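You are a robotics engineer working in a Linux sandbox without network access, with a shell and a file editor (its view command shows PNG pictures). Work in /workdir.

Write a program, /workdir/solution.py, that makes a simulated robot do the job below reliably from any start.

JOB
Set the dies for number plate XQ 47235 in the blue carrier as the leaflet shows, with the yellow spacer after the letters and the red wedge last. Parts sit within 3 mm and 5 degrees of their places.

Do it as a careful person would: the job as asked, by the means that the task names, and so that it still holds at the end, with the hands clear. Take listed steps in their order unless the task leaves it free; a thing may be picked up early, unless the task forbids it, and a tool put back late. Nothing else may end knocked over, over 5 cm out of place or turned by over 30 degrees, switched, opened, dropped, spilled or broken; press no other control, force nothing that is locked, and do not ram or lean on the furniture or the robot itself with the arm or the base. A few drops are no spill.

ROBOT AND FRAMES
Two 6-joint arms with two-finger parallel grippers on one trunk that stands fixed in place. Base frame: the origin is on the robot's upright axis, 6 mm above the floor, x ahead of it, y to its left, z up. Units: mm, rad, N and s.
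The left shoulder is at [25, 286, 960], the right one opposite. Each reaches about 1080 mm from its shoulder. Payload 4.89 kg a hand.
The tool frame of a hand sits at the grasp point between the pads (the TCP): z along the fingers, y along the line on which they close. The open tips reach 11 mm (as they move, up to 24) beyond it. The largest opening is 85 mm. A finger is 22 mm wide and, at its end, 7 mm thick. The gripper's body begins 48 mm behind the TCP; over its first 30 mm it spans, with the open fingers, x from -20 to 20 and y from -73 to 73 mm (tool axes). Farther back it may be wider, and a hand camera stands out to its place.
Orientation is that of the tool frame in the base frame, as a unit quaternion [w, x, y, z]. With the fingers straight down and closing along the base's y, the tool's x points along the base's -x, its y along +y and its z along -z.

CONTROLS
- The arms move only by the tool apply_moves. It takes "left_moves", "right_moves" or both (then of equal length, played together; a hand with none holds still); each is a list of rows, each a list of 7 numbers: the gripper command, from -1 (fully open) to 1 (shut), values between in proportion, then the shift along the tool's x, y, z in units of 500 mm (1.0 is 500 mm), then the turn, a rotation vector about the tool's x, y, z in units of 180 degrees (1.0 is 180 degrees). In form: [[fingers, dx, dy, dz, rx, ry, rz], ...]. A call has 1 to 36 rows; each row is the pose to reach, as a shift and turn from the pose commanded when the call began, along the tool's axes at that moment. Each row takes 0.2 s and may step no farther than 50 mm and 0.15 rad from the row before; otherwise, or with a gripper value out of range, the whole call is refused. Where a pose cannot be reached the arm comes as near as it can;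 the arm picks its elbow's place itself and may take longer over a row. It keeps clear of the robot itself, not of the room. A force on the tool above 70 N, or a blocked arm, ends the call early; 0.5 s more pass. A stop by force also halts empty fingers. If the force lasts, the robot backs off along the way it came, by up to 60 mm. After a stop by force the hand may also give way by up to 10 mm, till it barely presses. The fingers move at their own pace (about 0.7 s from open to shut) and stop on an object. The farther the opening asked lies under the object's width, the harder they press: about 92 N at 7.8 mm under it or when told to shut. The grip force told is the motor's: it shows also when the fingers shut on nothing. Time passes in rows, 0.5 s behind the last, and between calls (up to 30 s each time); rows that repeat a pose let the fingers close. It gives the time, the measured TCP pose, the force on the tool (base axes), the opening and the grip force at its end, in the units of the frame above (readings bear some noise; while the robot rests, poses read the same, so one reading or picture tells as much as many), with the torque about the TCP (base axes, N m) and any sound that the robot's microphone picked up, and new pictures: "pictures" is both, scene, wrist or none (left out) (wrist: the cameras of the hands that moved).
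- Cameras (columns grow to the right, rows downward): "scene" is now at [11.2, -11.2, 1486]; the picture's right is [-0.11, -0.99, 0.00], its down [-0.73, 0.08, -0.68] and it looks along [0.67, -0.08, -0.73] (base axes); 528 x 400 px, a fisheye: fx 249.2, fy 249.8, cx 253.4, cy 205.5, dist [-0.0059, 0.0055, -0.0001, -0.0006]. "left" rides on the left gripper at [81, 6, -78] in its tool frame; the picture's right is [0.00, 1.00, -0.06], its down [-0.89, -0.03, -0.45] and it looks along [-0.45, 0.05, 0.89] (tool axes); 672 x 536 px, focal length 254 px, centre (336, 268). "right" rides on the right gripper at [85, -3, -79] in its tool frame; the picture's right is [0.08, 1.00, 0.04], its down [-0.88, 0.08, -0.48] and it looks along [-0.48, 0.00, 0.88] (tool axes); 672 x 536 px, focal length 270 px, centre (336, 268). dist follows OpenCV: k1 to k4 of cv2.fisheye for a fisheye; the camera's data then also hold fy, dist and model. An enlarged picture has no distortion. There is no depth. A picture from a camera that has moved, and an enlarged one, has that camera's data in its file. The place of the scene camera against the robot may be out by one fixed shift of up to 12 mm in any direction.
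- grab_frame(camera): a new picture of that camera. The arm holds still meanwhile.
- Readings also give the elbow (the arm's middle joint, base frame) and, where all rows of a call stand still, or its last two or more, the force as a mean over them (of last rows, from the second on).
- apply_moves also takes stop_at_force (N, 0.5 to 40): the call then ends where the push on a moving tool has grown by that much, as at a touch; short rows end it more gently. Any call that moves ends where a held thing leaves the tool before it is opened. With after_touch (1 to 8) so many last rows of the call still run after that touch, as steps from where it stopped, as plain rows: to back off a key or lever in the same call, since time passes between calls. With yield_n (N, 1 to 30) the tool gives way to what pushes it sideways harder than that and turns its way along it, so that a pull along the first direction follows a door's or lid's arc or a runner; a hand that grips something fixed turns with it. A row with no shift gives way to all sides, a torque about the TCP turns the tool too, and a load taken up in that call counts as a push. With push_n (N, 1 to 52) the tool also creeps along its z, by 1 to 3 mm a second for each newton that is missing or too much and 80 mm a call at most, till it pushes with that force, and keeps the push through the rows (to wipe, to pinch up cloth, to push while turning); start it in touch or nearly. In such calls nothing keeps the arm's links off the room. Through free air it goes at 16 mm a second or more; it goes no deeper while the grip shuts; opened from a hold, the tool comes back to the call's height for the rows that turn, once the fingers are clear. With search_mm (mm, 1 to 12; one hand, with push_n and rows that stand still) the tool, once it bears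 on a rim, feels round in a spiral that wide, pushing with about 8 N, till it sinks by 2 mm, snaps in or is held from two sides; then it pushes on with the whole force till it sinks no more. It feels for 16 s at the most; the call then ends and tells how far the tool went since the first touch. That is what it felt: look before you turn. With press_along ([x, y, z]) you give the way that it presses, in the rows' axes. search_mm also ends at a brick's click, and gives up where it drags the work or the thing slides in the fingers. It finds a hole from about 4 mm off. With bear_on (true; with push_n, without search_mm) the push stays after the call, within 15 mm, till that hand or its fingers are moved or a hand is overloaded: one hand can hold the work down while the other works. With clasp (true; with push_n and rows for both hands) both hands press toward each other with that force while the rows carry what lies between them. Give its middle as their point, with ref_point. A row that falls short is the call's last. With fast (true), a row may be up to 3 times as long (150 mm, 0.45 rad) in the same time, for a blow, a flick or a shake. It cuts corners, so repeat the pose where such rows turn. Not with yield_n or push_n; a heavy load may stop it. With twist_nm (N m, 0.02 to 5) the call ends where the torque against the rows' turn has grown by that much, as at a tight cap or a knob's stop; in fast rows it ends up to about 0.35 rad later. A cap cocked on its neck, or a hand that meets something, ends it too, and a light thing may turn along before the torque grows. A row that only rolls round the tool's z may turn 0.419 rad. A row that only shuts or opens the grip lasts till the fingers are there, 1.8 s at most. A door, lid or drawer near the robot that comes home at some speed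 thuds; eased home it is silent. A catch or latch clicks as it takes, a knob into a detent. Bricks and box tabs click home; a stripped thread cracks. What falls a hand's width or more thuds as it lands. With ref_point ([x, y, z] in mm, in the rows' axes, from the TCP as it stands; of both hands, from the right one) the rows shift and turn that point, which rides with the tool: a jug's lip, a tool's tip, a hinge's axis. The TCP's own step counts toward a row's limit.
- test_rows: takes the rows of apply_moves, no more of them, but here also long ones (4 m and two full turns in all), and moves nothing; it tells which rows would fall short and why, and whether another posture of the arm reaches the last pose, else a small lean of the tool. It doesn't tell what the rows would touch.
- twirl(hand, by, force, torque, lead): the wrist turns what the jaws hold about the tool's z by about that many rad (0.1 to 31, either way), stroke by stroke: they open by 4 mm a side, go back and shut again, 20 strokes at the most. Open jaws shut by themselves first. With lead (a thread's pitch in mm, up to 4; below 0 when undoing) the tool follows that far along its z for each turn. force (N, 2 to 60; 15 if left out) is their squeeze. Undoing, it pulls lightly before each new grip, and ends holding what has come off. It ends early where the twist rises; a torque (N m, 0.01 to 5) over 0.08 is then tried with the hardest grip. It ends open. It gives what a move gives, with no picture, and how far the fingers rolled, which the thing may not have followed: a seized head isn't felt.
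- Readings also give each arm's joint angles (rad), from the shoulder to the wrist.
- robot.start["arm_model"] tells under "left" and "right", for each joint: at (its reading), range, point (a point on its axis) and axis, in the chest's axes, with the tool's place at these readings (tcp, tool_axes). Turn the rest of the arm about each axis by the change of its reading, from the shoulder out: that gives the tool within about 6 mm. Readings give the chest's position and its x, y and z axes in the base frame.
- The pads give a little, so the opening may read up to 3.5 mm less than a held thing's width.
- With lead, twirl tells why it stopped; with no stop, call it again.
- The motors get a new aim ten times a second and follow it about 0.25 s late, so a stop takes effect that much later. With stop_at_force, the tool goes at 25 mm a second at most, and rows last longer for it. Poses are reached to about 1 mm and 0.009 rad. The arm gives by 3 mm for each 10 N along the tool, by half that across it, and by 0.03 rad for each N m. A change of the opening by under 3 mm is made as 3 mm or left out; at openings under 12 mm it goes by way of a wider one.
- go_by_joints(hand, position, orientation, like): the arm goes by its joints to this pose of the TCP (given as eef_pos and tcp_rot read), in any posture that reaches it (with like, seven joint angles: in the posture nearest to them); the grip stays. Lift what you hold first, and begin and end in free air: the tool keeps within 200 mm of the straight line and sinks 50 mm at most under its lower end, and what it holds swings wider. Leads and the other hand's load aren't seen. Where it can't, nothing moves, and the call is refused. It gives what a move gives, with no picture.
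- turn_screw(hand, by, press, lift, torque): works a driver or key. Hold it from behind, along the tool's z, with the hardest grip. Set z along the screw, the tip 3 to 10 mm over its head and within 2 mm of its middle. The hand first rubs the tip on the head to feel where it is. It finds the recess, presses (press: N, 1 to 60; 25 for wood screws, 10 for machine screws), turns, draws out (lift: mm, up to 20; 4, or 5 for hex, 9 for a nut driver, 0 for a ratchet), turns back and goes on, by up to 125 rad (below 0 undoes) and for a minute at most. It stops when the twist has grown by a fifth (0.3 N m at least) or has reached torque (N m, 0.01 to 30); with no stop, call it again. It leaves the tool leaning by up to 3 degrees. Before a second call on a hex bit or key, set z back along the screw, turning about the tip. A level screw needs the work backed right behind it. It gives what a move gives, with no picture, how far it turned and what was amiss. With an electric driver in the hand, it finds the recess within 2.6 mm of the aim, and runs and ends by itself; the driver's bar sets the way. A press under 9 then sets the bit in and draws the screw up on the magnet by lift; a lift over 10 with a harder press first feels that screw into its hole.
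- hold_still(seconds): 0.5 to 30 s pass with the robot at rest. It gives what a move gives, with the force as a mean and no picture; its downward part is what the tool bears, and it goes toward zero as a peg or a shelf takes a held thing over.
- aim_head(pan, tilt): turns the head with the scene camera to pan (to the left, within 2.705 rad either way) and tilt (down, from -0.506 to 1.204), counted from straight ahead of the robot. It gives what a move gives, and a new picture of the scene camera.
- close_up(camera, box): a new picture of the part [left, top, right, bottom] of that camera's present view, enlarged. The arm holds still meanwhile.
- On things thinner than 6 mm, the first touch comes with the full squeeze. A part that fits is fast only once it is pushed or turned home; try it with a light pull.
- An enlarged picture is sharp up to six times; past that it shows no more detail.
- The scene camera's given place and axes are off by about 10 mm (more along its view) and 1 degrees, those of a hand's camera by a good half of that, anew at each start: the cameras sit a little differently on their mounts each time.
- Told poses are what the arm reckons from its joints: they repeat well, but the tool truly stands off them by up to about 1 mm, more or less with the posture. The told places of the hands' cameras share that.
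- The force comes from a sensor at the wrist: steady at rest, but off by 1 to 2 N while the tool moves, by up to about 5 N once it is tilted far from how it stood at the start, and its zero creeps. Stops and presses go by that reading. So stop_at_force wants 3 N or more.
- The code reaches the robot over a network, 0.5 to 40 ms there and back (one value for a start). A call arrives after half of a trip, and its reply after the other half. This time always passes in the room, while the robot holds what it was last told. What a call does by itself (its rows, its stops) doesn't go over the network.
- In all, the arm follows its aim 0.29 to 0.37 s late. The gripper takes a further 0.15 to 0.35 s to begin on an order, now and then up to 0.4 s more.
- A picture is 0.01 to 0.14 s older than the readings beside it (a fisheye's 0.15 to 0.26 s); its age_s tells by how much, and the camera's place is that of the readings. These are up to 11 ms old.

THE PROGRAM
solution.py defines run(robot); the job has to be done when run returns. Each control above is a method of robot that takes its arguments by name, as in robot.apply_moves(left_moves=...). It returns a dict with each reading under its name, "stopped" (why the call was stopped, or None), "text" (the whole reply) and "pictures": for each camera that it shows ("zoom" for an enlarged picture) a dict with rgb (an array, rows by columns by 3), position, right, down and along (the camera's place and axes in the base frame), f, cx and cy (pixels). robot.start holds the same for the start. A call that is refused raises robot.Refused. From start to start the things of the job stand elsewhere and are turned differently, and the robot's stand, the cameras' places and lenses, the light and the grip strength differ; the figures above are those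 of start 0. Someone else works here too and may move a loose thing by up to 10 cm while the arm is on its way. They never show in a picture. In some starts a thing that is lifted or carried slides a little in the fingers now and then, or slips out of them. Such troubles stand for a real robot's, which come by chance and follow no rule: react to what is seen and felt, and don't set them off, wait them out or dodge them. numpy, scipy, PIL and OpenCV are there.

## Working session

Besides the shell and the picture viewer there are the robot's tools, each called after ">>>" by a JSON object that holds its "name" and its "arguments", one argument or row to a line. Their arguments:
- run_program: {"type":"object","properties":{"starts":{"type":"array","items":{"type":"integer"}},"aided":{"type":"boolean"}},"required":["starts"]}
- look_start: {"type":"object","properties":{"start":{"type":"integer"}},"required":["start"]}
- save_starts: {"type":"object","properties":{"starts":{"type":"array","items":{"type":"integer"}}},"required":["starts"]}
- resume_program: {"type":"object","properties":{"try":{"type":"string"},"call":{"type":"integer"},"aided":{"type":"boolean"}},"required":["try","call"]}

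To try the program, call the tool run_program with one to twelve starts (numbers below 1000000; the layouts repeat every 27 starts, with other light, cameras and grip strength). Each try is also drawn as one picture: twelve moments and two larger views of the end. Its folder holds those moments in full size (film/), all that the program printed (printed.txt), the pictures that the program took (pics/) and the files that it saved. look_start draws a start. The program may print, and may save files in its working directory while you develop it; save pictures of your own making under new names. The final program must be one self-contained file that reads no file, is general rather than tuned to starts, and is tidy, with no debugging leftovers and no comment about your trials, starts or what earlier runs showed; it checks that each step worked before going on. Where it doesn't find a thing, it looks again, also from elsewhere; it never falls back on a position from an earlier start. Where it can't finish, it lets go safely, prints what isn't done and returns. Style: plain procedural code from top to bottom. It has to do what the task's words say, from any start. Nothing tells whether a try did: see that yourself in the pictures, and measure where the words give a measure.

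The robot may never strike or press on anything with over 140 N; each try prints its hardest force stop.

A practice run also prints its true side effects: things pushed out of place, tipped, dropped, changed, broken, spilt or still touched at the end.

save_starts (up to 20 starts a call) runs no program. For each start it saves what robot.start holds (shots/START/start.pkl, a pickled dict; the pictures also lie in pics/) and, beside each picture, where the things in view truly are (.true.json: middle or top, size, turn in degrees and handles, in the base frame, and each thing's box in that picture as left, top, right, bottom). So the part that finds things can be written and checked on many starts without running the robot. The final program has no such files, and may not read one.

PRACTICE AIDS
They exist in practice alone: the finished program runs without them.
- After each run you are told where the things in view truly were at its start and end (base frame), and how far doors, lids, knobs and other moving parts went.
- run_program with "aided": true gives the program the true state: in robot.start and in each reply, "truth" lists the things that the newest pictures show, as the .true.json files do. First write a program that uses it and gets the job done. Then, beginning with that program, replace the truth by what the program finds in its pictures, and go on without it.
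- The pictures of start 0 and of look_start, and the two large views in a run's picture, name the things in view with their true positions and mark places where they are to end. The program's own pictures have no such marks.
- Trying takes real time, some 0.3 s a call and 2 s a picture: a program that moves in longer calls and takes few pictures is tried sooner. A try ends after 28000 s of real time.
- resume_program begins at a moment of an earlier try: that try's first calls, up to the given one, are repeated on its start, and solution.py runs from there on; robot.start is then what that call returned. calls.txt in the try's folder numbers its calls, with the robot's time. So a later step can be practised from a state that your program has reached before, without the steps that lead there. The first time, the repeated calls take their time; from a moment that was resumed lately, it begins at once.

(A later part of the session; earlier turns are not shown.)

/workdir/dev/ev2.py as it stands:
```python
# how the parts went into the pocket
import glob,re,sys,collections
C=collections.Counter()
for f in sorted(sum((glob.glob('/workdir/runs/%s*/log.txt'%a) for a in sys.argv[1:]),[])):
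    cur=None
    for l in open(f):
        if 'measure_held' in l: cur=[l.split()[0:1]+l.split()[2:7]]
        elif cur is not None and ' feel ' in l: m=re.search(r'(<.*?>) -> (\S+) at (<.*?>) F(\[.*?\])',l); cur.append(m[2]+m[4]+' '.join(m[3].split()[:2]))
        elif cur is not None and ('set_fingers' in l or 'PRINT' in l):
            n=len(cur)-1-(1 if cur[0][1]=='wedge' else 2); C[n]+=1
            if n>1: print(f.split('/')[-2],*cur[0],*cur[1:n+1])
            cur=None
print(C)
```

```bash
cd /workdir && cat dev/p5.py; cat dev/build.py dev/mk.sh
```

```text
# ---------------------------------------------------------------- moving a part

def examine(job, name, grip):
    """Hover over a part and measure it, if its top shows from there. Tells whether the grip can go ahead."""
    hand, guess, size = grip["hand"], job["parts"][name], job["size"]
    tool = hovering(guess @ grip["tool"], HOVER)
    take_turn(job, hand)
    job["opening"][hand] = grip["opening"]
    move(job, hand, tool)
    eye = local(guess, (tool @ job["mount"][hand])[:3, 3])
    if eye[2] < 0.55 * np.linalg.norm(eye) or slope_of(guess) > 0.9:
        return True
    view = look(job, hand, corners(box(guess, (32, 42), 0, 0)))
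    boxes = screens(job, view, name)
    pose, merit = fit_lying(view, name, around(guess, 3), size, boxes)
    if merit < 0.85:
        raise Trouble(f"{name} is not where it was")
    if name == "X":     # it looks nearly the same when turned half round
        ways = [pose, fit_lying(view, name, [pose @ level((0, 0, 0), np.pi)], size, boxes)[0]]
        pose = max(ways, key=lambda way: fit(view, name, way, size, IN_PLANE, boxes)[1] - slope_of(way))
    job["parts"][name] = pose
    shift, turn = offset(guess, pose)
    planned, measured = (room(grip, place, obstacles(job, name)) for place in (guess, pose))
    return np.linalg.norm(shift) < 6 and np.linalg.norm(turn) < 0.08 and measured > min(planned, 1.5) - 0.5


def holds(job, grip):
    return job["reading"][grip["hand"] + "_gripper_width"] > grip["width"] - 5


def let_go(job, grip):
    hand = grip["hand"]
    set_fingers(job, hand, grip["width"] + 8)
    job["held"] = None
    rise(job, hand, job["aim"][hand][2, 3] + HOVER)


def pick(job, name, grip):
    """Lower the open fingers round a part, grip it and lift it."""
    hand, pose = grip["hand"], job["parts"][name]
    tool = pose @ grip["tool"]
    move(job, hand, hovering(tool, HOVER - 12))
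    if feel(job, hand, tool, 10, 3) > 2.5:
        move(job, hand, hovering(tool, HOVER), 15)
        raise Trouble(f"the fingers met something on the way down to {name}")
    set_fingers(job, hand, grip["width"] - 10)
    if abs(job["reading"][hand + "_gripper_width"] - grip["width"]) > 3.5:
        set_fingers(job, hand, grip["opening"])
        move(job, hand, hovering(tool, HOVER), 15)
        raise Trouble(f"the fingers did not close on {name}")
    job["held"] = grip
    move(job, hand, raised(tool, 12), 6)
    if lowest(job, name, pose) + 12 < job["carrier"][2, 3] + CARRY:
        move(job, hand, carried(job, pose) @ grip["tool"], 15)


def measure_held(job, name, grip, points):
    """Measure how the part sits in the fingers, in a picture that also takes in the points."""
    hand = grip["hand"]
    if not holds(job, grip):
        raise Trouble(f"{name} slipped out of the fingers")
    tool = tool_pose(job, hand)
    guess = tool @ np.linalg.inv(grip["tool"])
    view = look(job, hand, np.vstack([corners(box(guess, (28, 36), 0, 0)), points]))
    slides = sorted(product((0, 4, -4, 8, -8), (0, -4, 4, -8), (0, 0.2, -0.2)), key=np.linalg.norm)
    guesses = [guess @ frame((x, 0, z), (0, pitch, 0)) for x, z, pitch in slides]
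    pose, merit = best_fit(view, name, guesses, job["size"], GRIPPED, hand_boxes(tool, grip["width"] - 2)[:4])
    if merit < 0.7:
        raise Trouble(f"{name} is not to be seen between the fingers")
    grip["tool"] = np.linalg.inv(pose) @ tool
    return view, pose


def set_down(job, name, grip, rest):
    """Put the held part on a free spot."""
    hand = grip["hand"]
    move(job, hand, carried(job, rest) @ grip["tool"], 30)
    if feel(job, hand, raised(rest, -5) @ grip["tool"], 6) > 17 or not holds(job, grip):
        raise Trouble(f"{name} did not get down to its spot")
    job["parts"][name] = rest
    let_go(job, grip)


def lower_into_pocket(job, grip, entry):
    """Lower the held part to just over the floor, giving way to the rim's chamfer. Tells whether it got in."""
    hand, goal = grip["hand"], raised(entry, 1.5) @ grip["tool"]
    untouched = np.array(job["reading"][hand + "_force"])
    for _ in range(5):
        feel(job, hand, goal, 12)
        height = tool_pose(job, hand)[2, 3] - goal[2, 3]
        if height < 2 or height > POCKET_DEPTH + 1:
            break
        aside = np.clip(0.15 * (job["reading"][hand + "_force"] - untouched)[:2], -0.5, 0.5)
        goal = frame((*aside, -height)) @ tool_pose(job, hand)
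    return height < 2 and holds(job, grip)


def insert(job, name, grip):
    """Bring the held part into its slot: down with a gap to its neighbour, then along the pocket up to it.

    Tells whether it went in; if not, the hand still holds it.
    """
    hand, size = grip["hand"], job["size"]
    for _ in range(3):
        place = slot_for(job, name, grip)
        if place is None:
            break
        move(job, hand, sighting(job, grip, place), 30)
        view, held = measure_held(job, name, grip, corners(box(place, (55, 45), -11, -11)))
        boxes = view["hand boxes"] + boxes_of_parts(job, name) + part_boxes(name, held, size)
        carrier, share = fit(view, "carrier", job["carrier"], size, SIDEWAYS, boxes)
        if share < 0.6:
            break
        place = carrier @ np.linalg.inv(job["carrier"]) @ place
        towards_wedge = carrier[:3, 0]
        entry = frame(towards_wedge * (-0.9 if name == "wedge" else 2.0)) @ place
        move(job, hand, carried(job, entry) @ grip["tool"])
        if lower_into_pocket(job, grip, entry):
            if name != "wedge":
                gap = 3.5 + (PITCH - WIDTH) * ORDER.index(name)
                feel(job, hand, frame(-gap * towards_wedge) @ job["aim"][hand], 12, 1)
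            feel(job, hand, raised(job["aim"][hand], -12), 20, 1)
            job["parts"][name] = place
            let_go(job, grip)
            check_flat(job, hand, name)
            return True
        move(job, hand, carried(job, entry) @ grip["tool"], 10)
    return False


def put_aside(job, name):
    """After a failed step, put down what is still held: on a free spot, or else where it is."""
    grip = job["held"]
    hand, boxes = grip["hand"], obstacles(job, name)
    pose = job["aim"][hand] @ np.linalg.inv(grip["tool"])
    if holds(job, grip):
        lies = [lie(job, name, roll) for roll in (0, np.pi / 2, -np.pi / 2, np.pi)]
        rests = (spot @ lying for lying in lies if clears_floor(grip, lying) for spot in free_spots(job, pose, boxes))
        try:
            move(job, hand, carried(job, pose) @ grip["tool"], 10)
            set_down(job, name, grip, next(rest for rest in rests if can_set_down(job, grip, pose, rest, boxes)))
            return
        except (Trouble, StopIteration):
            if holds(job, grip):
                feel(job, hand, raised(job["aim"][hand], -70), 6)
    let_go(job, grip)


def recover(job, name):
    """Free the hand, and forget where the part was: it will be looked for along the way that it was carried."""
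    grip = job["held"]
    if grip is not None:
        put_aside(job, name)
    if name in job["parts"] and name not in job["set"]:
        first = job["parts"].pop(name)[:3, 3]
        last = first if grip is None else job["aim"][grip["hand"]][:3, 3]
        length = np.linalg.norm((first - last)[:2]) + 1
        job["hints"][name] = [last + (first - last) * min(back / length, 1) for back in np.arange(50, length + 80, 160)]


# ---------------------------------------------------------------- checking the carrier

def locate_carrier(job, hand):
    """Measure where the carrier stands, and move what is set in it along. Gives the picture."""
    for yaw in (0.0, 0.5, -0.5):
        view = look_at(job, hand, job["carrier"], (175, 60), 270, yaw, (0.2, 0))
        boxes = view["hand boxes"] + boxes_of_parts(job)
        pose, share = fit(view, "carrier", job["carrier"], job["size"], IN_PLANE, boxes)
        if share < 0.75:
            view = look_at(job, hand, job["carrier"], (300, 190), 380, yaw)
            pose = see_carrier(job, view, job["carrier"], 120, 0.6)
        if pose is not None:
            pose = level((*pose[:2, 3], job["carrier"][2, 3]), yaw_of(pose))
            for name in job["set"]:
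                job["parts"][name] = pose @ np.linalg.inv(job["carrier"]) @ job["parts"][name]
            job["carrier"] = pose
        if share >= 0.75:
            return view
    raise Trouble("the carrier is not to be seen")


def lies_flat(job, view, name):
    place = job["parts"][name]
    pose, merit = best_fit(view, name, around(place, 1.5), job["size"], LOOSE, screens(job, view, name))
    return merit > 0.75 and slope_of(pose) < np.radians(3.5) and pose[2, 3] < place[2, 3] + 1.5


def check_flat(job, hand, name):
    """See that the part which was just let go lies on the pocket's floor: along the row, in doubt also across it."""
    place, half = slot(job, name), (35, 45)
    if not (lies_flat(job, look(job, hand, corners(box(place, half, 0, 0))), name)
            or lies_flat(job, look_at(job, hand, place, half, 170, 0.0, (0.2, 0)), name)):
        raise Trouble(f"{name} does not lie flat in its slot")


def seated(job, view, name):
    """Whether a picture from aslant shows the part down in its slot. Notes its pose if so."""
    place = slot(job, name)
    pose, merit = best_fit(view, name, around(place, 2)[:3], job["size"], IN_PLANE, screens(job, view, name))
    shift, turn = offset(place, pose)
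    if merit < 0.8 or not -3 < shift[0] < 1.7 or abs(shift[1]) > 1.5 or abs(turn[2]) > 0.05:
        return False
    job["parts"][name] = pose
    return True


def inspect(job, hand, names):
    """Note which of these parts sit in their slots. One that does not is looked for."""
    view = locate_carrier(job, hand)
    job["set"] = [name for name in names if seated(job, view, name)]
    for name in names:
        if name not in job["set"]:
            search_part(job, name, [slot(job, name)[:3, 3]])


# ---------------------------------------------------------------- the job

def begin(robot):
    job = {"robot": robot, "reading": robot.start, "size": 1.0, "parts": {}, "set": [], "held": None,
           "failed": [], "hints": {},
           "carrier": level(BENCH, -np.pi / 2), "pan": level(BENCH, -np.pi / 2), "pan half": np.array([400.0, 250.0]),
           "aim": {}, "opening": {}, "mount": {}, "bias": {}, "shoulder": {}}
    for hand in SIDE:
        job["aim"][hand] = tool_pose(job, hand)
        job["opening"][hand] = MAX_OPENING
        job["mount"][hand] = np.linalg.inv(job["aim"][hand]) @ camera_pose(robot.start["pictures"][hand])
        job["bias"][hand] = np.zeros(6)
        job["shoulder"][hand] = np.add(robot.start["chest position"], robot.start["arm_model"][hand]["point"][0])
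    return job


def advance(job, name):
    """Take a part one step on: to a free spot, or into its slot."""
    if name not in job["parts"]:
        search_part(job, name, job["hints"].get(name, [job["pan"][:3, 3]]))
    grip, rest = plan(job, name)
    try:
        if not examine(job, name, grip):
            return
        tumbled = slope_of(job["parts"][name]) > 0.9
        pick(job, name, grip)
        if rest is not None:
            set_down(job, name, grip, rest)
        elif not insert(job, name, grip):
            job["failed"].append(grip["kind"])
            put_aside(job, name)
    except Trouble:
        job["failed"].append(grip["kind"])
        raise
    if rest is None:
        inspect(job, grip["hand"], job["set"] + [name])
    elif tumbled:
        search_part(job, name, [rest[:3, 3]])


def missing(job):
    return [name for name in ORDER if name not in job["set"]]


def set_parts(job):
    """Work on the first part that is missing from the row, till none is."""
    steps = dict.fromkeys(ORDER, 0)
    while missing(job):
        name = missing(job)[0]
        if steps[name] == 0:
            job["failed"].clear()
        steps[name] += 1
        if steps[name] > 16:
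            raise Trouble(f"too many attempts at {name}")
        try:
            advance(job, name)
        except (Trouble, job["robot"].Refused) as trouble:
            print(f"Trying again: {trouble}.")
            recover(job, name)


def run(robot):
    job = begin(robot)
    try:
        survey(job)
        set_parts(job)
    except (Trouble, robot.Refused) as trouble:
        print(f"Giving up: {trouble}.")
    for hand in SIDE:
        try:
            park(job, hand)
        except (Trouble, robot.Refused) as trouble:
            print(f"Not parked: {trouble}.")
    print(f"Not set: {', '.join(missing(job))}." if missing(job) else "All nine parts sit in their slots.")
import sys
src=''.join(open(f'/workdir/dev/p{k}.py').read() for k in sys.argv[1]).replace('@@SIGNS@@',open('/workdir/dev/signs.txt').read())
for extra in sys.argv[3:]: src+='\n\n'+open(extra).read()
open(sys.argv[2],'w').write(src)
cd /workdir; python3 dev/build.py 12345 dev/sol.py; python3 dev/build.py 12345 solution.py dev/dbg.py; sed -i "s/_LIMIT=330/_LIMIT=${1:-330}/" solution.py; python3 -c "import solution"
```

```bash
cd /workdir && bash dev/mk.sh 700 && cat dev/dbg.py && cat dev/ev.py
```

```text
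# ---- development only
import time as _time, traceback as _tb, pickle as _pickle
np.set_printoptions(suppress=True, precision=1, linewidth=200)
_NAMES={'X':'letter x die','Q':'letter q die','4':'figure four die','7':'figure seven die','2':'figure two die','3':'figure three die','5':'figure five die','K':'letter k die','1':'figure one die','8':'figure eight die','spacer':'seal spacer','wedge':'locking wedge'}
_LIMIT=330
def support(view, match, pose, size):
    tolerance = np.maximum(0.6 * np.linalg.norm(match["across"], axis=1), 0.45)
    return (np.abs(misfit(view, match, pose, size)) < tolerance).sum() / max(match["visible"], 1)
_S={'depth':0,'calls':0,'truth':{}}
def _f(v):
    if isinstance(v,np.ndarray) and v.shape==(4,4):
        return '<%.1f %.1f %.1f y%.1f s%.1f>'%(*v[:3,3],np.degrees(yaw_of(v)),np.degrees(slope_of(v)))
        if 'robot' in v: return ''
        if 'tool' in v:
            t=v['tool']; return '{%s w%.0f m%.1f tilt%.1f tcp%s}'%(v['hand'],v['width'],(v['opening']-v['width'])/2,np.degrees(np.arctan2(-t[2,0],-t[2,2])),t[:3,3])
        if 'rgb' in v: return 'view#%s'%v.get('n')
        return ' '.join(k+_f(x) for k,x in v.items())
    if isinstance(v,(tuple,list)): return '('+' '.join(_f(x) for x in v[:12])+')'
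    if isinstance(v,(float,np.floating)): return '%.2f'%v
    if isinstance(v,np.ndarray) and v.size>12: return '[..]'
    return str(v)
_print=print
def _log(*a):
    with open('log.txt','a') as f: _print('%3d '%_S['calls']+' '*_S['depth']+' '.join(str(x) for x in a),file=f)
def print(*a): _log('PRINT',*a); _print(_S['calls'],*a)
def _wrap(name,before=False,after=None,quiet=(),args=True):
    fn=globals()[name]
    def w(*a,**k):
        mute=_S.get('mute',0)
        if before and not mute: _log(name,*[_f(x) for x in a])
        _S['depth']+=1
        if quiet: _S['mute']=mute+1
        try: r=fn(*a,**k)
        finally: _S['depth']-=1; _S['mute']=mute
        if not mute and (not before or r is not None or after): _log('=' if before else name,*([_f(x) for x in a[:3]] if args and not before else []),'->',_f(r),after(r,*a) if after else '')
        return r
    globals()[name]=w
def _hand(r,job,hand,*a):
    d=job['reading']; return 'at %s F%s w%.1f/%.0f %s'%(_f(tool_pose(job,hand)),d[hand+'_force'],d[hand+'_gripper_width'],d[hand+'_finger_force'],(d['stopped'] or '')[:90])
_look=look
def look(job,hand,points):
    v=_look(job,hand,points); v['n']=_S['calls']; _S['views']=_S.get('views',[])[-12:]+[v]; return v
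_play=play
def play(job,hand,poses,**o):
    r=_play(job,hand,poses,**o)
    e=offset(poses[-1],tool_pose(job,hand))
    if not o and (not r or np.linalg.norm(e[0])>2 or np.linalg.norm(e[1])>.02): _log('  play short',_f(poses[-1]),_hand(r,job,hand),job['reading']['stopped'])
    return r
_wrap('fit',args=False,after=lambda r,v,n,g,*a:'%s view#%s moved %s'%(n,v.get('n'),offset(g,r[0])[0]))
_wrap('best_fit',quiet=True,args=False,after=lambda r,v,n,g,*a:'%s view#%s moved %s'%(n,v.get('n'),offset(g[0],r[0])[0]))
_wrap('find_parts',quiet=True)
_wrap('see_carrier',quiet=True)
def _cal(r,job):
    _pickle.dump({'size':job['size'],'carrier':job['carrier'],'mount':job['mount'],**job['bias']},open('cal.pkl','wb'))
    return '%s size %.4f '%(_f(job['carrier']),job['size'])+' '.join('%s %s'%(b[:3],np.degrees(b[3:]).round(2).tolist()) for b in job['bias'].values())+' found/support '+' '.join('%.2f/%.2f'%(len(m['points'])/max(m['visible'],1),support(v,m,job['carrier'],job['size'])) for v in _S['views'][-12:] for m in [trace(v,'carrier',job['carrier'],job['size'],1.2,v['hand boxes'])])
_wrap('true_cameras',after=_cal)
_wrap('measure_pan',args=False,after=lambda r,job,v:'%s %s'%(_f(job['pan']),job['pan half']*2))
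_wrap('find_tumbled_die',args=False);_wrap('find_tumbled_wedge',args=False);_wrap('find_sign');_wrap('plan');_wrap('feel',after=_hand);_wrap('set_fingers',after=_hand)
_wrap('measure_held',after=lambda r,job,n,g,p:_f(g))
_wrap('seated',quiet=True,after=lambda r,job,v,n:offset(slot(job,n),job['parts'][n])[0] if r else '')
for _n in ('check_flat','examine','pick','set_down','insert','recover','search_part','inspect'): _wrap(_n,before=True)
class _Robot:
    def __init__(s,r): s.r=r; s.start=r.start; s.Refused=r.Refused
    def __getattr__(s,n):
        def call(**k):
            _S['calls']+=1
            if _S['calls']>_LIMIT: raise RuntimeError('call limit')
            r=getattr(s.r,n)(**k)
            for line in r['text'].split('\n'):
                if 'sound' in line or 'heard' in line: _log('SOUND',line)
            if r.get('truth'):
                for t in (r['truth']['things'] if isinstance(r['truth'],dict) else r['truth']):
                    o=_S['truth'].get(t['name'])
                    if o is None or np.abs(np.subtract(o['centre'],t['centre'])).max()>1.1: _log('   TRUTH',t['name'],t['centre'],t.get('yaw'),t.get('tilt'),t.get('foot_top_z'),t.get('size') if o is None else '')
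                    _S['truth'][t['name']]=t
            return r
        return call
_run=run
def run(robot):
    t0=_time.time()
    try: _run(_Robot(robot))
    except Exception: print(_tb.format_exc()[-600:])
    print('real %.0f s'%(_time.time()-t0))
# evaluate aided logs: final true offsets, tilts, margins of the program's own checks
import glob,re,sys,numpy as np
O=['letter x die','letter q die','seal spacer','figure four die','figure seven die','figure two die','figure three die','figure five die','locking wedge']
for f in sorted(sum((glob.glob('/workdir/runs/%s*/log.txt'%a) for a in sys.argv[1:]),[])):
    T={};T0={};flat=[];seat=[];prev='';fmax=0;cf=[]
    for l in open(f):
        m=re.search(r'TRUTH (.*?) \[(.*?)\] (\S+) (\S+) \[(.*?)\] ?(\[.*\])?',l)
        if m: T[m[1]]=(np.array(eval(m[2])),float(m[3]),float(m[4]),eval(m[5])); T0.setdefault(m[1],T[m[1]]+(m[6],))
        m=re.search(r'best_fit -> \(<.* s(\S+)> ([\d.]+)\) .*moved \[(.*)\]',l)
        if m and 'check_flat' in prev: flat.append((float(m[1]),float(m[2]),float(m[3].split()[2])))
        m=re.search(r'seated .*-> (\w+) (\[(.*)\])?',l)
        if m: seat.append([float(x) for x in m[3].split()] if m[1]=='True' else [9,9,9])
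        m=re.search(r' F\[(.*?)\]',l)
        if m: fmax=max(fmax,np.linalg.norm(eval(m[1])))
        m=re.search(r'fit -> \(<.*> ([\d.]+)\) carrier',l)
        if m: cf.append(float(m[1]))
        if 'TRUTH' not in l: prev=l
    flat=np.array(flat or [[0,0,0]]); seat=np.array(seat or [[0,0,0]])
    s='%s flat: slope<%.1f merit>%.2f dz %.1f..%.1f | seat x %.1f..%.1f y %.1f..%.1f | carrier>%.2f F%.0f'%(f.split('/')[-2],flat[:,0].max(),flat[:,1].min(),flat[:,2].min(),flat[:,2].max(),seat[:,0].min(),seat[:,0].max(),seat[:,1].min(),seat[:,1].max(),min(cf or [0]),fmax)
    if T: s+=' | moved: '+' '.join('%s %.0f'%(n,np.linalg.norm(T[n][0]-T0[n][0])) for n in T if n not in O and np.linalg.norm(T[n][0]-T0[n][0])>0)
    print(s)
```

>>> {"name": "run_program", "arguments": {
  "starts": [65,66,67,68,69,70,71,72,73,81,82,83],
  "aided": true
}}

```text
start 65: the program ran to its end; ended at 399 s after 214 calls; force stops 0; side effects: none; picture: runs/027_start65/film.png
truly, at the start (base frame, mm): letter x die middle [869.0, 275.0, 752.0], turned -26.0 degrees; letter q die middle [721.0, -304.0, 752.0], turned 165.0 degrees; seal spacer middle [883.0, -71.0, 751.0], turned -87.0 degrees; figure four die middle [715.0, -395.0, 748.0], turned 80.0 degrees; figure seven die middle [757.0, 406.0, 752.0], turned -99.0 degrees; figure two die middle [712.0, -175.0, 752.0], turned 15.0 degrees; figure three die middle [893.0, 176.0, 752.0], turned 12.0 degrees; figure five die middle [895.0, 66.0, 752.0], turned -60.0 degrees; locking wedge middle [929.0, -293.0, 759.0], turned 32.0 degrees; letter k die middle [723.0, 257.0, 752.0], turned -87.0 degrees; figure one die middle [802.0, 261.0, 752.0], turned -87.0 degrees; die carrier middle [776.0, 42.0,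 752.0], turned -87.0 degrees; figure eight die middle [824.0, -173.0, 752.0], turned -87.0 degrees; die pan middle [804.0, 44.0, 744.0], turned -87.0 degrees
truly, at the end (base frame, mm): letter x die middle [770.0, 166.0, 765.0], turned -87.0 degrees; letter q die middle [772.0, 136.0, 765.0], turned -87.0 degrees; seal spacer middle [773.0, 105.0, 764.0], turned 93.0 degrees; figure four die middle [775.0, 75.0, 765.0], turned -87.0 degrees; figure seven die middle [776.0, 44.0, 765.0], turned -87.0 degrees; figure two die middle [778.0, 14.0, 765.0], turned -87.0 degrees; figure three die middle [779.0, -17.0, 765.0], turned -87.0 degrees; figure five die middle [781.0, -47.0, 765.0], turned -87.0 degrees; locking wedge middle [783.0, -79.0, 772.0], turned 93.0 degrees; letter k die middle [723.0, 258.0, 752.0], turned -87.0 degrees; figure one die middle [802.0, 262.0, 752.0], turned -87.0 degrees
214 All nine parts sit in their slots.
214 real 409 s

start 66: the program ran to its end; ended at 413 s after 217 calls; force stops 0; side effects: none; picture: runs/027_start66/film.png
truly, at the start (base frame, mm): letter x die middle [695.0, -104.0, 760.0], turned 11.0 degrees; letter q die middle [699.0, 311.0, 760.0], turned 48.0 degrees; seal spacer middle [795.0, 384.0, 759.0], turned -93.0 degrees; figure four die middle [768.0, -450.0, 756.0], turned 30.0 degrees; figure seven die middle [902.0, -60.0, 760.0], turned 92.0 degrees; figure two die middle [838.0, 302.0, 760.0], turned 69.0 degrees; figure three die middle [904.0, 136.0, 760.0], turned 138.0 degrees; figure five die middle [922.0, -297.0, 760.0], turned 14.0 degrees; locking wedge middle [920.0, -202.0, 767.0], turned 119.0 degrees; figure eight die middle [843.0, -199.0, 760.0],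 turned -86.0 degrees; letter k die middle [736.0, 238.0, 760.0], turned -86.0 degrees; die carrier middle [792.0, 19.0, 760.0], turned -86.0 degrees; die pan middle [819.0, 21.0, 751.0], turned -86.0 degrees; figure one die middle [815.0, 243.0, 760.0], turned -86.0 degrees
truly, at the end (base frame, mm): letter x die middle [783.0, 146.0, 774.0], turned -86.0 degrees; letter q die middle [786.0, 115.0, 774.0], turned -86.0 degrees; seal spacer middle [788.0, 84.0, 772.0], turned -86.0 degrees; figure four die middle [790.0, 52.0, 774.0], turned -86.0 degrees; figure seven die middle [792.0, 21.0, 774.0], turned -86.0 degrees; figure two die middle [794.0, -11.0, 774.0], turned -86.0 degrees; figure three die middle [796.0, -42.0, 774.0], turned -86.0 degrees; figure five die middle [798.0, -73.0, 774.0], turned -86.0 degrees; locking wedge middle [800.0, -106.0, 781.0], turned -86.0 degrees; letter k die middle [736.0, 238.0, 760.0], turned -86.0 degrees
117 Trying again: the right hand did not get through: stopped in row 4 (right hand): the held thing left the tool; the commanded pose is now the measured one.
217 All nine parts sit in their slots.
217 real 429 s

start 67: the program ran to its end; ended at 398 s after 213 calls; force stops 0; side effects: none; picture: runs/027_start67/film.png
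truly, at the start (base frame, mm): letter x die middle [643.0, -350.0, 747.0], turned -35.0 degrees; letter q die middle [671.0, 17.0, 747.0], turned -75.0 degrees; seal spacer middle [910.0, 152.0, 745.0], turned -62.0 degrees; figure four die middle [889.0, -132.0, 747.0], turned -111.0 degrees; figure seven die middle [644.0, -196.0, 747.0], turned 83.0 degrees; figure two die middle [812.0, 310.0, 747.0], turned 77.0 degrees; figure three die middle [845.0, -192.0, 747.0], turned -75.0 degrees; figure five die middle [732.0, -316.0, 747.0], turned -107.0 degrees; locking wedge middle [908.0, 256.0, 754.0], turned -63.0 degrees; letter k die middle [743.0, 189.0, 747.0], turned -96.0 degrees; figure one die middle [823.0, 181.0, 747.0], turned -96.0 degrees; figure eight die middle [779.0, -262.0, 747.0], turned -96.0 degrees; die carrier middle [763.0, -37.0, 746.0], turned -96.0 degrees; die pan middle [792.0, -40.0, 737.0], turned -96.0 degrees
truly, at the end (base frame, mm): letter x die middle [777.0, 93.0, 760.0], turned -96.0 degrees; letter q die middle [773.0, 61.0, 760.0], turned -96.0 degrees; seal spacer middle [770.0, 29.0, 759.0], turned -96.0 degrees; figure four die middle [767.0, -3.0, 760.0], turned -96.0 degrees; figure seven die middle [764.0, -35.0, 760.0], turned -96.0 degrees; figure two die middle [761.0, -67.0, 760.0], turned -96.0 degrees; figure three die middle [757.0, -99.0, 760.0], turned -96.0 degrees; figure five die middle [754.0, -131.0, 760.0], turned -96.0 degrees; locking wedge middle [751.0, -165.0, 767.0], turned 84.0 degrees; figure eight die middle [779.0, -262.0, 747.0], turned -96.0 degrees; letter k die middle [743.0, 189.0, 747.0], turned -96.0 degrees
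40 Trying again: X is not where it was.
213 All nine parts sit in their slots.
213 real 421 s

start 68: the program ran to its end; ended at 422 s after 219 calls; force stops 0; side effects: none; picture: runs/027_start68/film.png
truly, at the start (base frame, mm): letter x die middle [928.0, -369.0, 756.0], turned -13.0 degrees; letter q die middle [700.0, -4.0, 756.0], turned 163.0 degrees; seal spacer middle [764.0, -312.0, 755.0], turned -94.0 degrees; figure four die middle [816.0, -392.0, 756.0], turned -142.0 degrees; figure seven die middle [717.0, 324.0, 756.0], turned -15.0 degrees; figure two die middle [899.0, 128.0, 756.0], turned -49.0 degrees; figure three die middle [906.0, 207.0, 756.0], turned -65.0 degrees; locking wedge middle [933.0, -215.0, 763.0], turned -115.0 degrees; figure eight die middle [858.0, -251.0, 756.0], turned -85.0 degrees; letter k die middle [739.0, 184.0, 756.0], turned -85.0 degrees; die carrier middle [801.0, -33.0, 756.0], turned -85.0 degrees; figure one die middle [819.0, 191.0, 756.0], turned -85.0 degrees; die pan middle [829.0, -31.0, 747.0], turned -85.0 degrees
truly, at the end (base frame, mm): letter x die middle [790.0, 99.0, 770.0], turned -85.0 degrees; letter q die middle [793.0, 66.0, 770.0], turned -85.0 degrees; seal spacer middle [795.0, 34.0, 769.0], turned 95.0 degrees; figure four die middle [798.0, 1.0, 770.0], turned -85.0 degrees; figure seven die middle [801.0, -32.0, 770.0], turned -85.0 degrees; figure two die middle [804.0, -65.0, 770.0], turned -85.0 degrees; figure three die middle [807.0, -97.0, 770.0], turned -85.0 degrees; figure five die middle [810.0, -130.0, 770.0], turned -85.0 degrees; locking wedge middle [813.0, -164.0, 777.0], turned -85.0 degrees; letter k die middle [739.0, 184.0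, 756.0], turned -85.0 degrees
84 Trying again: the right hand did not get through: stopped in row 4 (right hand): the held thing left the tool; the commanded pose is now the measured one.
219 All nine parts sit in their slots.
219 real 434 s

start 69: the program ran to its end; ended at 580 s after 290 calls; force stops 0; side effects: none; picture: runs/027_start69/film.png
truly, at the start (base frame, mm): letter x die middle [745.0, 90.0, 765.0], turned 143.0 degrees; letter q die middle [952.0, -19.0, 765.0], turned -130.0 degrees; seal spacer middle [922.0, -233.0, 763.0], turned 63.0 degrees; figure four die middle [807.0, 397.0, 765.0], turned 13.0 degrees; figure seven die middle [779.0, -290.0, 765.0], turned -55.0 degrees; figure two die middle [847.0, -414.0, 760.0], turned 132.0 degrees; figure three die middle [968.0, 250.0, 765.0], turned -67.0 degrees; figure five die middle [793.0, -194.0, 765.0], turned 32.0 degrees; locking wedge middle [959.0, 416.0, 771.0], turned 135.0 degrees; figure eight die middle [893.0, -163.0, 765.0], turned -88.0 degrees; letter k die middle [796.0, 284.0, 765.0], turned -88.0 degrees
truly, at the end (base frame, mm): letter x die middle [843.0, 184.0, 778.0], turned -88.0 degrees; letter q die middle [844.0, 153.0, 778.0], turned -88.0 degrees; seal spacer middle [845.0, 123.0, 776.0], turned 92.0 degrees; figure four die middle [846.0, 92.0, 778.0], turned -88.0 degrees; figure seven die middle [847.0, 62.0, 778.0], turned -88.0 degrees; figure two die middle [848.0, 31.0, 778.0], turned -88.0 degrees; figure three die middle [850.0, 1.0, 778.0], turned -88.0 degrees; figure five die middle [851.0, -30.0, 778.0], turned -88.0 degrees; locking wedge middle [851.0, -61.0, 784.0], turned 92.0 degrees; letter k die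 middle [796.0, 284.0, 765.0], turned -88.0 degrees
44 Trying again: the left hand did not get through: stopped in row 4 (left hand): the held thing left the tool; the commanded pose is now the measured one.
56 Trying again: the left hand did not get through: stopped in row 14 (left hand): the held thing left the tool; the commanded pose is now the measured one.
80 Trying again: the left hand did not get through: stopped in row 4 (left hand): the held thing left the tool; the commanded pose is now the measured one.
206 Trying again: the right hand did not get through: stopped in row 9 (right hand): the held thing left the tool; the commanded pose is now the measured one.
290 All nine parts sit in their slots.
290 real 573 s

start 70: the program ran to its end; ended at 556 s after 276 calls; force stops 0; side effects: none; picture: runs/027_start70/film.png
truly, at the start (base frame, mm): letter x die middle [961.0, -236.0, 759.0], turned -159.0 degrees; letter q die middle [837.0, 417.0, 754.0], turned -42.0 degrees; seal spacer middle [779.0, -289.0, 758.0], turned 127.0 degrees; figure four die middle [939.0, -408.0, 759.0], turned -124.0 degrees; figure seven die middle [787.0, -386.0, 759.0], turned 132.0 degrees; figure two die middle [771.0, -435.0, 759.0], turned 53.0 degrees; figure three die middle [871.0, 304.0, 759.0], turned 143.0 degrees; figure five die middle [925.0, 220.0, 759.0], turned -95.0 degrees; locking wedge middle [954.0, 23.0, 766.0], turned -128.0 degrees; figure eight die middle [902.0, -271.0, 759.0], turned -86.0 degrees; letter k die middle [789.0, 162.0, 759.0], turned -86.0 degrees; figure one die middle [871.0, 168.0, 759.0], turned -86.0 degrees
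truly, at the end (base frame, mm): letter x die middle [839.0, 74.0, 773.0], turned -86.0 degrees; letter q die middle [841.0, 43.0, 773.0], turned -86.0 degrees; seal spacer middle [843.0, 11.0, 771.0], turned -86.0 degrees; figure four die middle [846.0, -21.0, 773.0], turned -86.0 degrees; figure seven die middle [848.0, -53.0, 773.0], turned -86.0 degrees; figure two die middle [850.0, -85.0, 773.0], turned -86.0 degrees; figure three die middle [852.0, -116.0, 773.0], turned -86.0 degrees; figure five die middle [855.0, -148.0, 773.0], turned -86.0 degrees; locking wedge middle [857.0, -182.0, 780.0], turned -86.0 degrees
46 Trying again: the fingers did not close on X.
276 All nine parts sit in their slots.
276 real 536 s

start 71: the program ran to its end; ended at 571 s after 279 calls; force stops 0; side effects: none; picture: runs/027_start71/film.png
truly, at the start (base frame, mm): letter x die middle [725.0, -45.0, 752.0], turned 178.0 degrees; letter q die middle [903.0, -103.0, 752.0], turned 132.0 degrees; seal spacer middle [933.0, 328.0, 750.0], turned -82.0 degrees; figure four die middle [954.0, 233.0, 752.0], turned 84.0 degrees; figure seven die middle [726.0, 87.0, 752.0], turned 9.0 degrees; figure two die middle [849.0, -374.0, 752.0], turned 15.0 degrees; figure three die middle [787.0, -289.0, 752.0], turned -127.0 degrees; figure five die middle [698.0, -232.0, 752.0], turned -116.0 degrees; locking wedge middle [916.0, 57.0, 759.0], turned -60.0 degrees; letter k die middle [781.0, 196.0, 752.0], turned -94.0 degrees; figure one die middle [861.0, 190.0, 752.0], turned -94.0 degrees; die carrier middle [808.0, -22.0, 751.0], turned -94.0 degrees; figure eight die middle [829.0, -239.0, 752.0], turned -94.0 degrees; die pan middle [836.0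, -24.0, 742.0], turned -94.0 degrees
truly, at the end (base frame, mm): letter x die middle [818.0, 110.0, 765.0], turned -94.0 degrees; letter q die middle [815.0, 77.0, 765.0], turned -94.0 degrees; seal spacer middle [813.0, 45.0, 764.0], turned 86.0 degrees; figure four die middle [810.0, 12.0, 765.0], turned -94.0 degrees; figure seven die middle [808.0, -20.0, 765.0], turned -94.0 degrees; figure two die middle [806.0, -53.0, 765.0], turned -94.0 degrees; figure three die middle [803.0, -86.0, 765.0], turned -94.0 degrees; figure five die middle [801.0, -118.0, 765.0], turned -94.0 degrees; locking wedge middle [798.0, -152.0, 772.0], turned -94.0 degrees
46 Trying again: the left hand did not get through: stopped in row 8 (left hand): the held thing left the tool; the commanded pose is now the measured one.
198 Trying again: the right hand did not get through: stopped in row 4 (right hand): the held thing left the tool; the commanded pose is now the measured one.
279 All nine parts sit in their slots.
279 real 580 s

start 72: the program ran to its end; ended at 476 s after 244 calls; force stops 0; side effects: none; picture: runs/027_start72/film.png
truly, at the start (base frame, mm): letter x die middle [829.0, -200.0, 747.0], turned 57.0 degrees; letter q die middle [947.0, -226.0, 747.0], turned 89.0 degrees; seal spacer middle [946.0, -160.0, 746.0], turned -44.0 degrees; figure four die middle [924.0, 183.0, 747.0], turned -64.0 degrees; figure seven die middle [929.0, 330.0, 747.0], turned -33.0 degrees; figure two die middle [931.0, 31.0, 747.0], turned -176.0 degrees; figure three die middle [960.0, 591.0, 742.0], turned -57.0 degrees; figure five die middle [781.0, -269.0, 747.0], turned -71.0 degrees; locking wedge middle [901.0, 472.0, 754.0],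 turned -67.0 degrees; figure eight die middle [871.0, -105.0, 747.0], turned -87.0 degrees; letter k die middle [764.0, 316.0, 747.0], turned -87.0 degrees; die carrier middle [820.0, 106.0, 747.0], turned -87.0 degrees; die pan middle [850.0, 107.0, 738.0], turned -87.0 degrees; figure one die middle [849.0, 320.0, 747.0], turned -87.0 degrees
truly, at the end (base frame, mm): letter x die middle [814.0, 234.0, 760.0], turned -87.0 degrees; letter q die middle [816.0, 202.0, 760.0], turned -87.0 degrees; seal spacer middle [817.0, 170.0, 759.0], turned 93.0 degrees; figure four die middle [819.0, 139.0, 760.0], turned -87.0 degrees; figure seven die middle [820.0, 107.0, 760.0], turned -87.0 degrees; figure two die middle [822.0, 76.0, 760.0], turned -87.0 degrees; figure three die middle [823.0, 44.0, 760.0], turned -87.0 degrees; figure five die middle [825.0, 13.0, 760.0], turned -87.0 degrees; locking wedge middle [827.0, -20.0, 767.0], turned -87.0 degrees; letter k die middle [764.0, 316.0, 747.0], turned -87.0 degrees
88 Trying again: Q is not where it was.
244 All nine parts sit in their slots.
244 real 476 s

start 73: the program ran to its end; ended at 449 s after 231 calls; force stops 0; side effects: none; picture: runs/027_start73/film.png
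truly, at the start (base frame, mm): letter x die middle [825.0, 329.0, 764.0], turned 96.0 degrees; letter q die middle [889.0, 15.0, 764.0], turned 110.0 degrees; seal spacer middle [847.0, -248.0, 763.0], turned 64.0 degrees; figure four die middle [655.0, 297.0, 764.0], turned -157.0 degrees; figure seven die middle [889.0, 222.0, 764.0], turned 159.0 degrees; figure two die middle [906.0, -305.0, 764.0], turned 50.0 degrees; figure three die middle [812.0, 476.0, 759.0], turned 63.0 degrees; figure five die middle [745.0, -225.0, 764.0], turned -164.0 degrees; locking wedge middle [913.0, -218.0, 771.0], turned -121.0 degrees; figure eight die middle [831.0, -194.0, 764.0], turned -84.0 degrees; letter k die middle [706.0, 240.0, 764.0], turned -84.0 degrees; figure one die middle [788.0, 248.0, 764.0], turned -84.0 degrees; die carrier middle [771.0, 23.0, 764.0], turned -84.0 degrees; die pan middle [800.0, 26.0, 755.0], turned -84.0 degrees
truly, at the end (base frame, mm): letter x die middle [759.0, 148.0, 777.0], turned -84.0 degrees; letter q die middle [762.0, 117.0, 777.0], turned -84.0 degrees; seal spacer middle [765.0, 86.0, 776.0], turned -84.0 degrees; figure four die middle [768.0, 56.0, 777.0], turned -84.0 degrees; figure seven die middle [771.0, 25.0, 777.0], turned -84.0 degrees; figure two die middle [774.0, -6.0, 777.0], turned -84.0 degrees; figure three die middle [777.0, -37.0, 777.0], turned -84.0 degrees; figure five die middle [780.0, -67.0, 777.0], turned -84.0 degrees; locking wedge middle [783.0, -99.0, 784.0], turned -84.0 degrees; letter k die middle [706.0, 240.0, 764.0], turned -84.0 degrees; figure one die middle [788.0, 248.0, 764.0], turned -84.0 degrees
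168 Trying again: the left hand did not get through: stopped in row 8 (left hand): the held thing left the tool; the commanded pose is now the measured one.
231 All nine parts sit in their slots.
231 real 456 s

start 81: the program ran to its end; ended at 451 s after 236 calls; force stops 0; side effects: none; picture: runs/027_start81/film.png
truly, at the start (base frame, mm): letter x die middle [713.0, -174.0, 750.0], turned -95.0 degrees; letter q die middle [864.0, 136.0, 750.0], turned 142.0 degrees; seal spacer middle [916.0, -149.0, 748.0], turned 158.0 degrees; figure four die middle [846.0, 378.0, 750.0], turned -141.0 degrees; figure seven die middle [743.0, 382.0, 750.0], turned 44.0 degrees; figure two die middle [722.0, -382.0, 745.0], turned -68.0 degrees; figure three die middle [900.0, -250.0, 750.0], turned 111.0 degrees; figure five die middle [881.0, 33.0, 750.0], turned -114.0 degrees; locking wedge middle [871.0, -371.0, 751.0], turned -131.0 degrees; letter k die middle [695.0, 283.0, 750.0], turned -83.0 degrees; die carrier middle [764.0, 70.0, 749.0], turned -83.0 degrees; figure one die middle [777.0, 293.0, 750.0], turned -83.0 degrees; die pan middle [793.0, 73.0, 741.0], turned -83.0 degrees; figure eight die middle [827.0, -144.0, 750.0], turned -83.0 degrees
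truly, at the end (base frame, mm): letter x die middle [750.0, 195.0, 763.0], turned -83.0 degrees; letter q die middle [753.0, 164.0, 763.0], turned -83.0 degrees; seal spacer middle [757.0, 133.0, 761.0], turned -83.0 degrees; figure four die middle [760.0, 102.0, 763.0], turned -83.0 degrees; figure seven die middle [764.0, 71.0, 763.0], turned -83.0 degrees; figure two die middle [768.0, 41.0, 763.0], turned -83.0 degrees; figure three die middle [771.0, 10.0, 763.0], turned -83.0 degrees; figure five die middle [775.0, -21.0, 763.0], turned -83.0 degrees; locking wedge middle [778.0, -54.0, 769.0], turned -84.0 degrees; letter k die middle [695.0, 283.0, 750.0], turned -83.0 degrees; figure one die middle [777.0, 293.0, 750.0], turned -83.0 degrees
47 Trying again: the left hand did not get through: stopped in row 4 (left hand): the held thing left the tool; the commanded pose is now the measured one.
236 All nine parts sit in their slots.
236 real 467 s

start 82: the program ran to its end; ended at 505 s after 253 calls; force stops 0; side effects: none; picture: runs/027_start82/film.png
truly, at the start (base frame, mm): letter x die middle [794.0, -22.0, 747.0], turned -2.0 degrees; letter q die middle [901.0, 136.0, 747.0], turned -56.0 degrees; seal spacer middle [1005.0, 30.0, 745.0], turned 163.0 degrees; figure four die middle [755.0, -475.0, 747.0], turned 30.0 degrees; figure seven die middle [972.0, -414.0, 747.0], turned -112.0 degrees; figure two die middle [876.0, -505.0, 747.0], turned 75.0 degrees; figure three die middle [948.0, -272.0, 747.0], turned 11.0 degrees; figure five die middle [1029.0, 120.0, 747.0], turned 10.0 degrees; locking wedge middle [914.0, -607.0, 749.0], turned -91.0 degrees; letter k die middle [854.0, 68.0, 747.0], turned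 -96.0 degrees
truly, at the end (base frame, mm): letter x die middle [889.0, -29.0, 760.0], turned -96.0 degrees; letter q die middle [886.0, -59.0, 760.0], turned -96.0 degrees; seal spacer middle [882.0, -90.0, 759.0], turned -96.0 degrees; figure four die middle [879.0, -121.0, 760.0], turned -96.0 degrees; figure seven die middle [876.0, -152.0, 760.0], turned -96.0 degrees; figure two die middle [873.0, -183.0, 760.0], turned -96.0 degrees; figure three die middle [869.0, -214.0, 760.0], turned -96.0 degrees; figure five die middle [866.0, -244.0, 760.0], turned -96.0 degrees; locking wedge middle [863.0, -277.0, 767.0], turned 84.0 degrees
61 Trying again: Q is not where it was.
253 All nine parts sit in their slots.
253 real 500 s

start 83: the program ran to its end; ended at 416 s after 222 calls; force stops 0; side effects: none; picture: runs/027_start83/film.png
truly, at the start (base frame, mm): letter x die middle [781.0, -335.0, 750.0], turned -47.0 degrees; letter q die middle [909.0, -2.0, 750.0], turned -43.0 degrees; seal spacer middle [851.0, -346.0, 748.0], turned 94.0 degrees; figure four die middle [811.0, 282.0, 750.0], turned 109.0 degrees; figure seven die middle [881.0, 350.0, 745.0], turned 179.0 degrees; figure two die middle [814.0, -511.0, 745.0], turned -98.0 degrees; figure three die middle [896.0, -129.0, 750.0], turned -11.0 degrees; figure five die middle [948.0, 161.0, 750.0], turned -53.0 degrees; locking wedge middle [908.0, -191.0, 756.0], turned -78.0 degrees; letter k die middle [776.0, 130.0, 750.0], turned -91.0 degrees; figure one die middle [855.0, 128.0, 750.0], turned -91.0 degrees; figure eight die middle [844.0, -294.0, 750.0], turned -91.0 degrees
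truly, at the end (base frame, mm): letter x die middle [816.0, 44.0, 763.0], turned -91.0 degrees; letter q die middle [815.0, 13.0, 763.0], turned -91.0 degrees; seal spacer middle [814.0, -18.0, 762.0], turned 89.0 degrees; figure four die middle [814.0, -49.0, 763.0], turned -91.0 degrees; figure seven die middle [813.0, -80.0, 763.0], turned -91.0 degrees; figure two die middle [812.0, -112.0, 763.0], turned -91.0 degrees; figure three die middle [811.0, -143.0, 763.0], turned -91.0 degrees; figure five die middle [810.0, -174.0, 763.0], turned -91.0 degrees; locking wedge middle [810.0, -206.0, 770.0], turned 88.0 degrees
143 Trying again: the right hand did not get through: stopped in row 3 (right hand): the held thing left the tool; the commanded pose is now the measured one.
222 All nine parts sit in their slots.
222 real 416 s
```

```bash
cd /workdir && python3 dev/ev.py 027; python3 dev/ev2.py 027 | tail -20; grep -n "TRUTH die carrier" runs/027_start65/log.txt; ls runs/027_start65 runs/027_start65/film | head -40
```

```text
027_start65 flat: slope<1.0 merit>0.92 dz -1.4..-0.5 | seat x -2.0..-0.1 y -0.4..0.8 | carrier>0.94 F18 | moved: 
027_start66 flat: slope<0.6 merit>0.93 dz -1.8..0.6 | seat x -2.5..0.1 y -0.6..0.6 | carrier>0.99 F19 | moved: 
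027_start67 flat: slope<0.3 merit>0.92 dz -1.8..-0.2 | seat x -1.8..0.2 y -0.3..0.8 | carrier>0.84 F20 | moved: 
027_start68 flat: slope<0.9 merit>0.93 dz -2.4..0.0 | seat x -2.4..0.2 y -0.9..0.9 | carrier>0.97 F16 | moved: 
027_start69 flat: slope<0.6 merit>0.93 dz -1.4..-0.8 | seat x -2.6..0.3 y -0.6..0.5 | carrier>0.99 F19 | moved: 
027_start70 flat: slope<1.3 merit>0.92 dz -1.3..-0.7 | seat x -2.1..0.2 y -0.3..0.7 | carrier>0.98 F16 | moved: 
027_start71 flat: slope<13.0 merit>0.89 dz -1.8..0.4 | seat x -2.1..1.3 y -1.3..0.9 | carrier>0.82 F8 | moved: 
027_start72 flat: slope<0.9 merit>0.92 dz -2.3..0.2 | seat x -2.3..0.5 y -0.7..0.6 | carrier>0.96 F18 | moved: 
027_start73 flat: slope<0.9 merit>0.94 dz -0.5..0.2 | seat x -2.1..0.1 y -0.7..0.3 | carrier>0.97 F19 | moved: 
027_start81 flat: slope<0.7 merit>0.91 dz -1.3..-0.2 | seat x -2.2..-0.1 y -0.5..0.7 | carrier>0.88 F22 | moved: 
027_start82 flat: slope<1.4 merit>0.93 dz -1.5..-1.0 | seat x -2.1..0.4 y -0.3..0.3 | carrier>0.98 F18 | moved: 
027_start83 flat: slope<0.9 merit>0.90 dz -1.2..0.1 | seat x -1.9..0.5 y -0.2..0.8 | carrier>0.97 F18 | moved: 
027_start81 159 2 {right w53 m6.5 tilt0.4 2.74[-2.0, -1.4, 3.9]<767.9 36.2 2.73[-2.2, -1.4, 4.2]<767.9 36.1 0.71[-1.3, -0.1, -0.6]<768.0 35.8
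Counter({1: 107, 3: 1})
12:  2    TRUTH die carrier [776.0, 42.0, 752.0] -87.0 0 [742.0, 762.0] [303.0, 96.0, 19.0]
runs/027_start65:
cal.pkl
calls.txt
film
film.png
log.txt
pics
printed.txt
solution.py

runs/027_start65/film:
00_0s.png
01_22s.png
02_45s.png
03_75s.png
04_93s.png
05_119s.png
06_144s.png
07_186s.png
08_220s.png
09_276s.png
10_324s.png
11_399s.png
```

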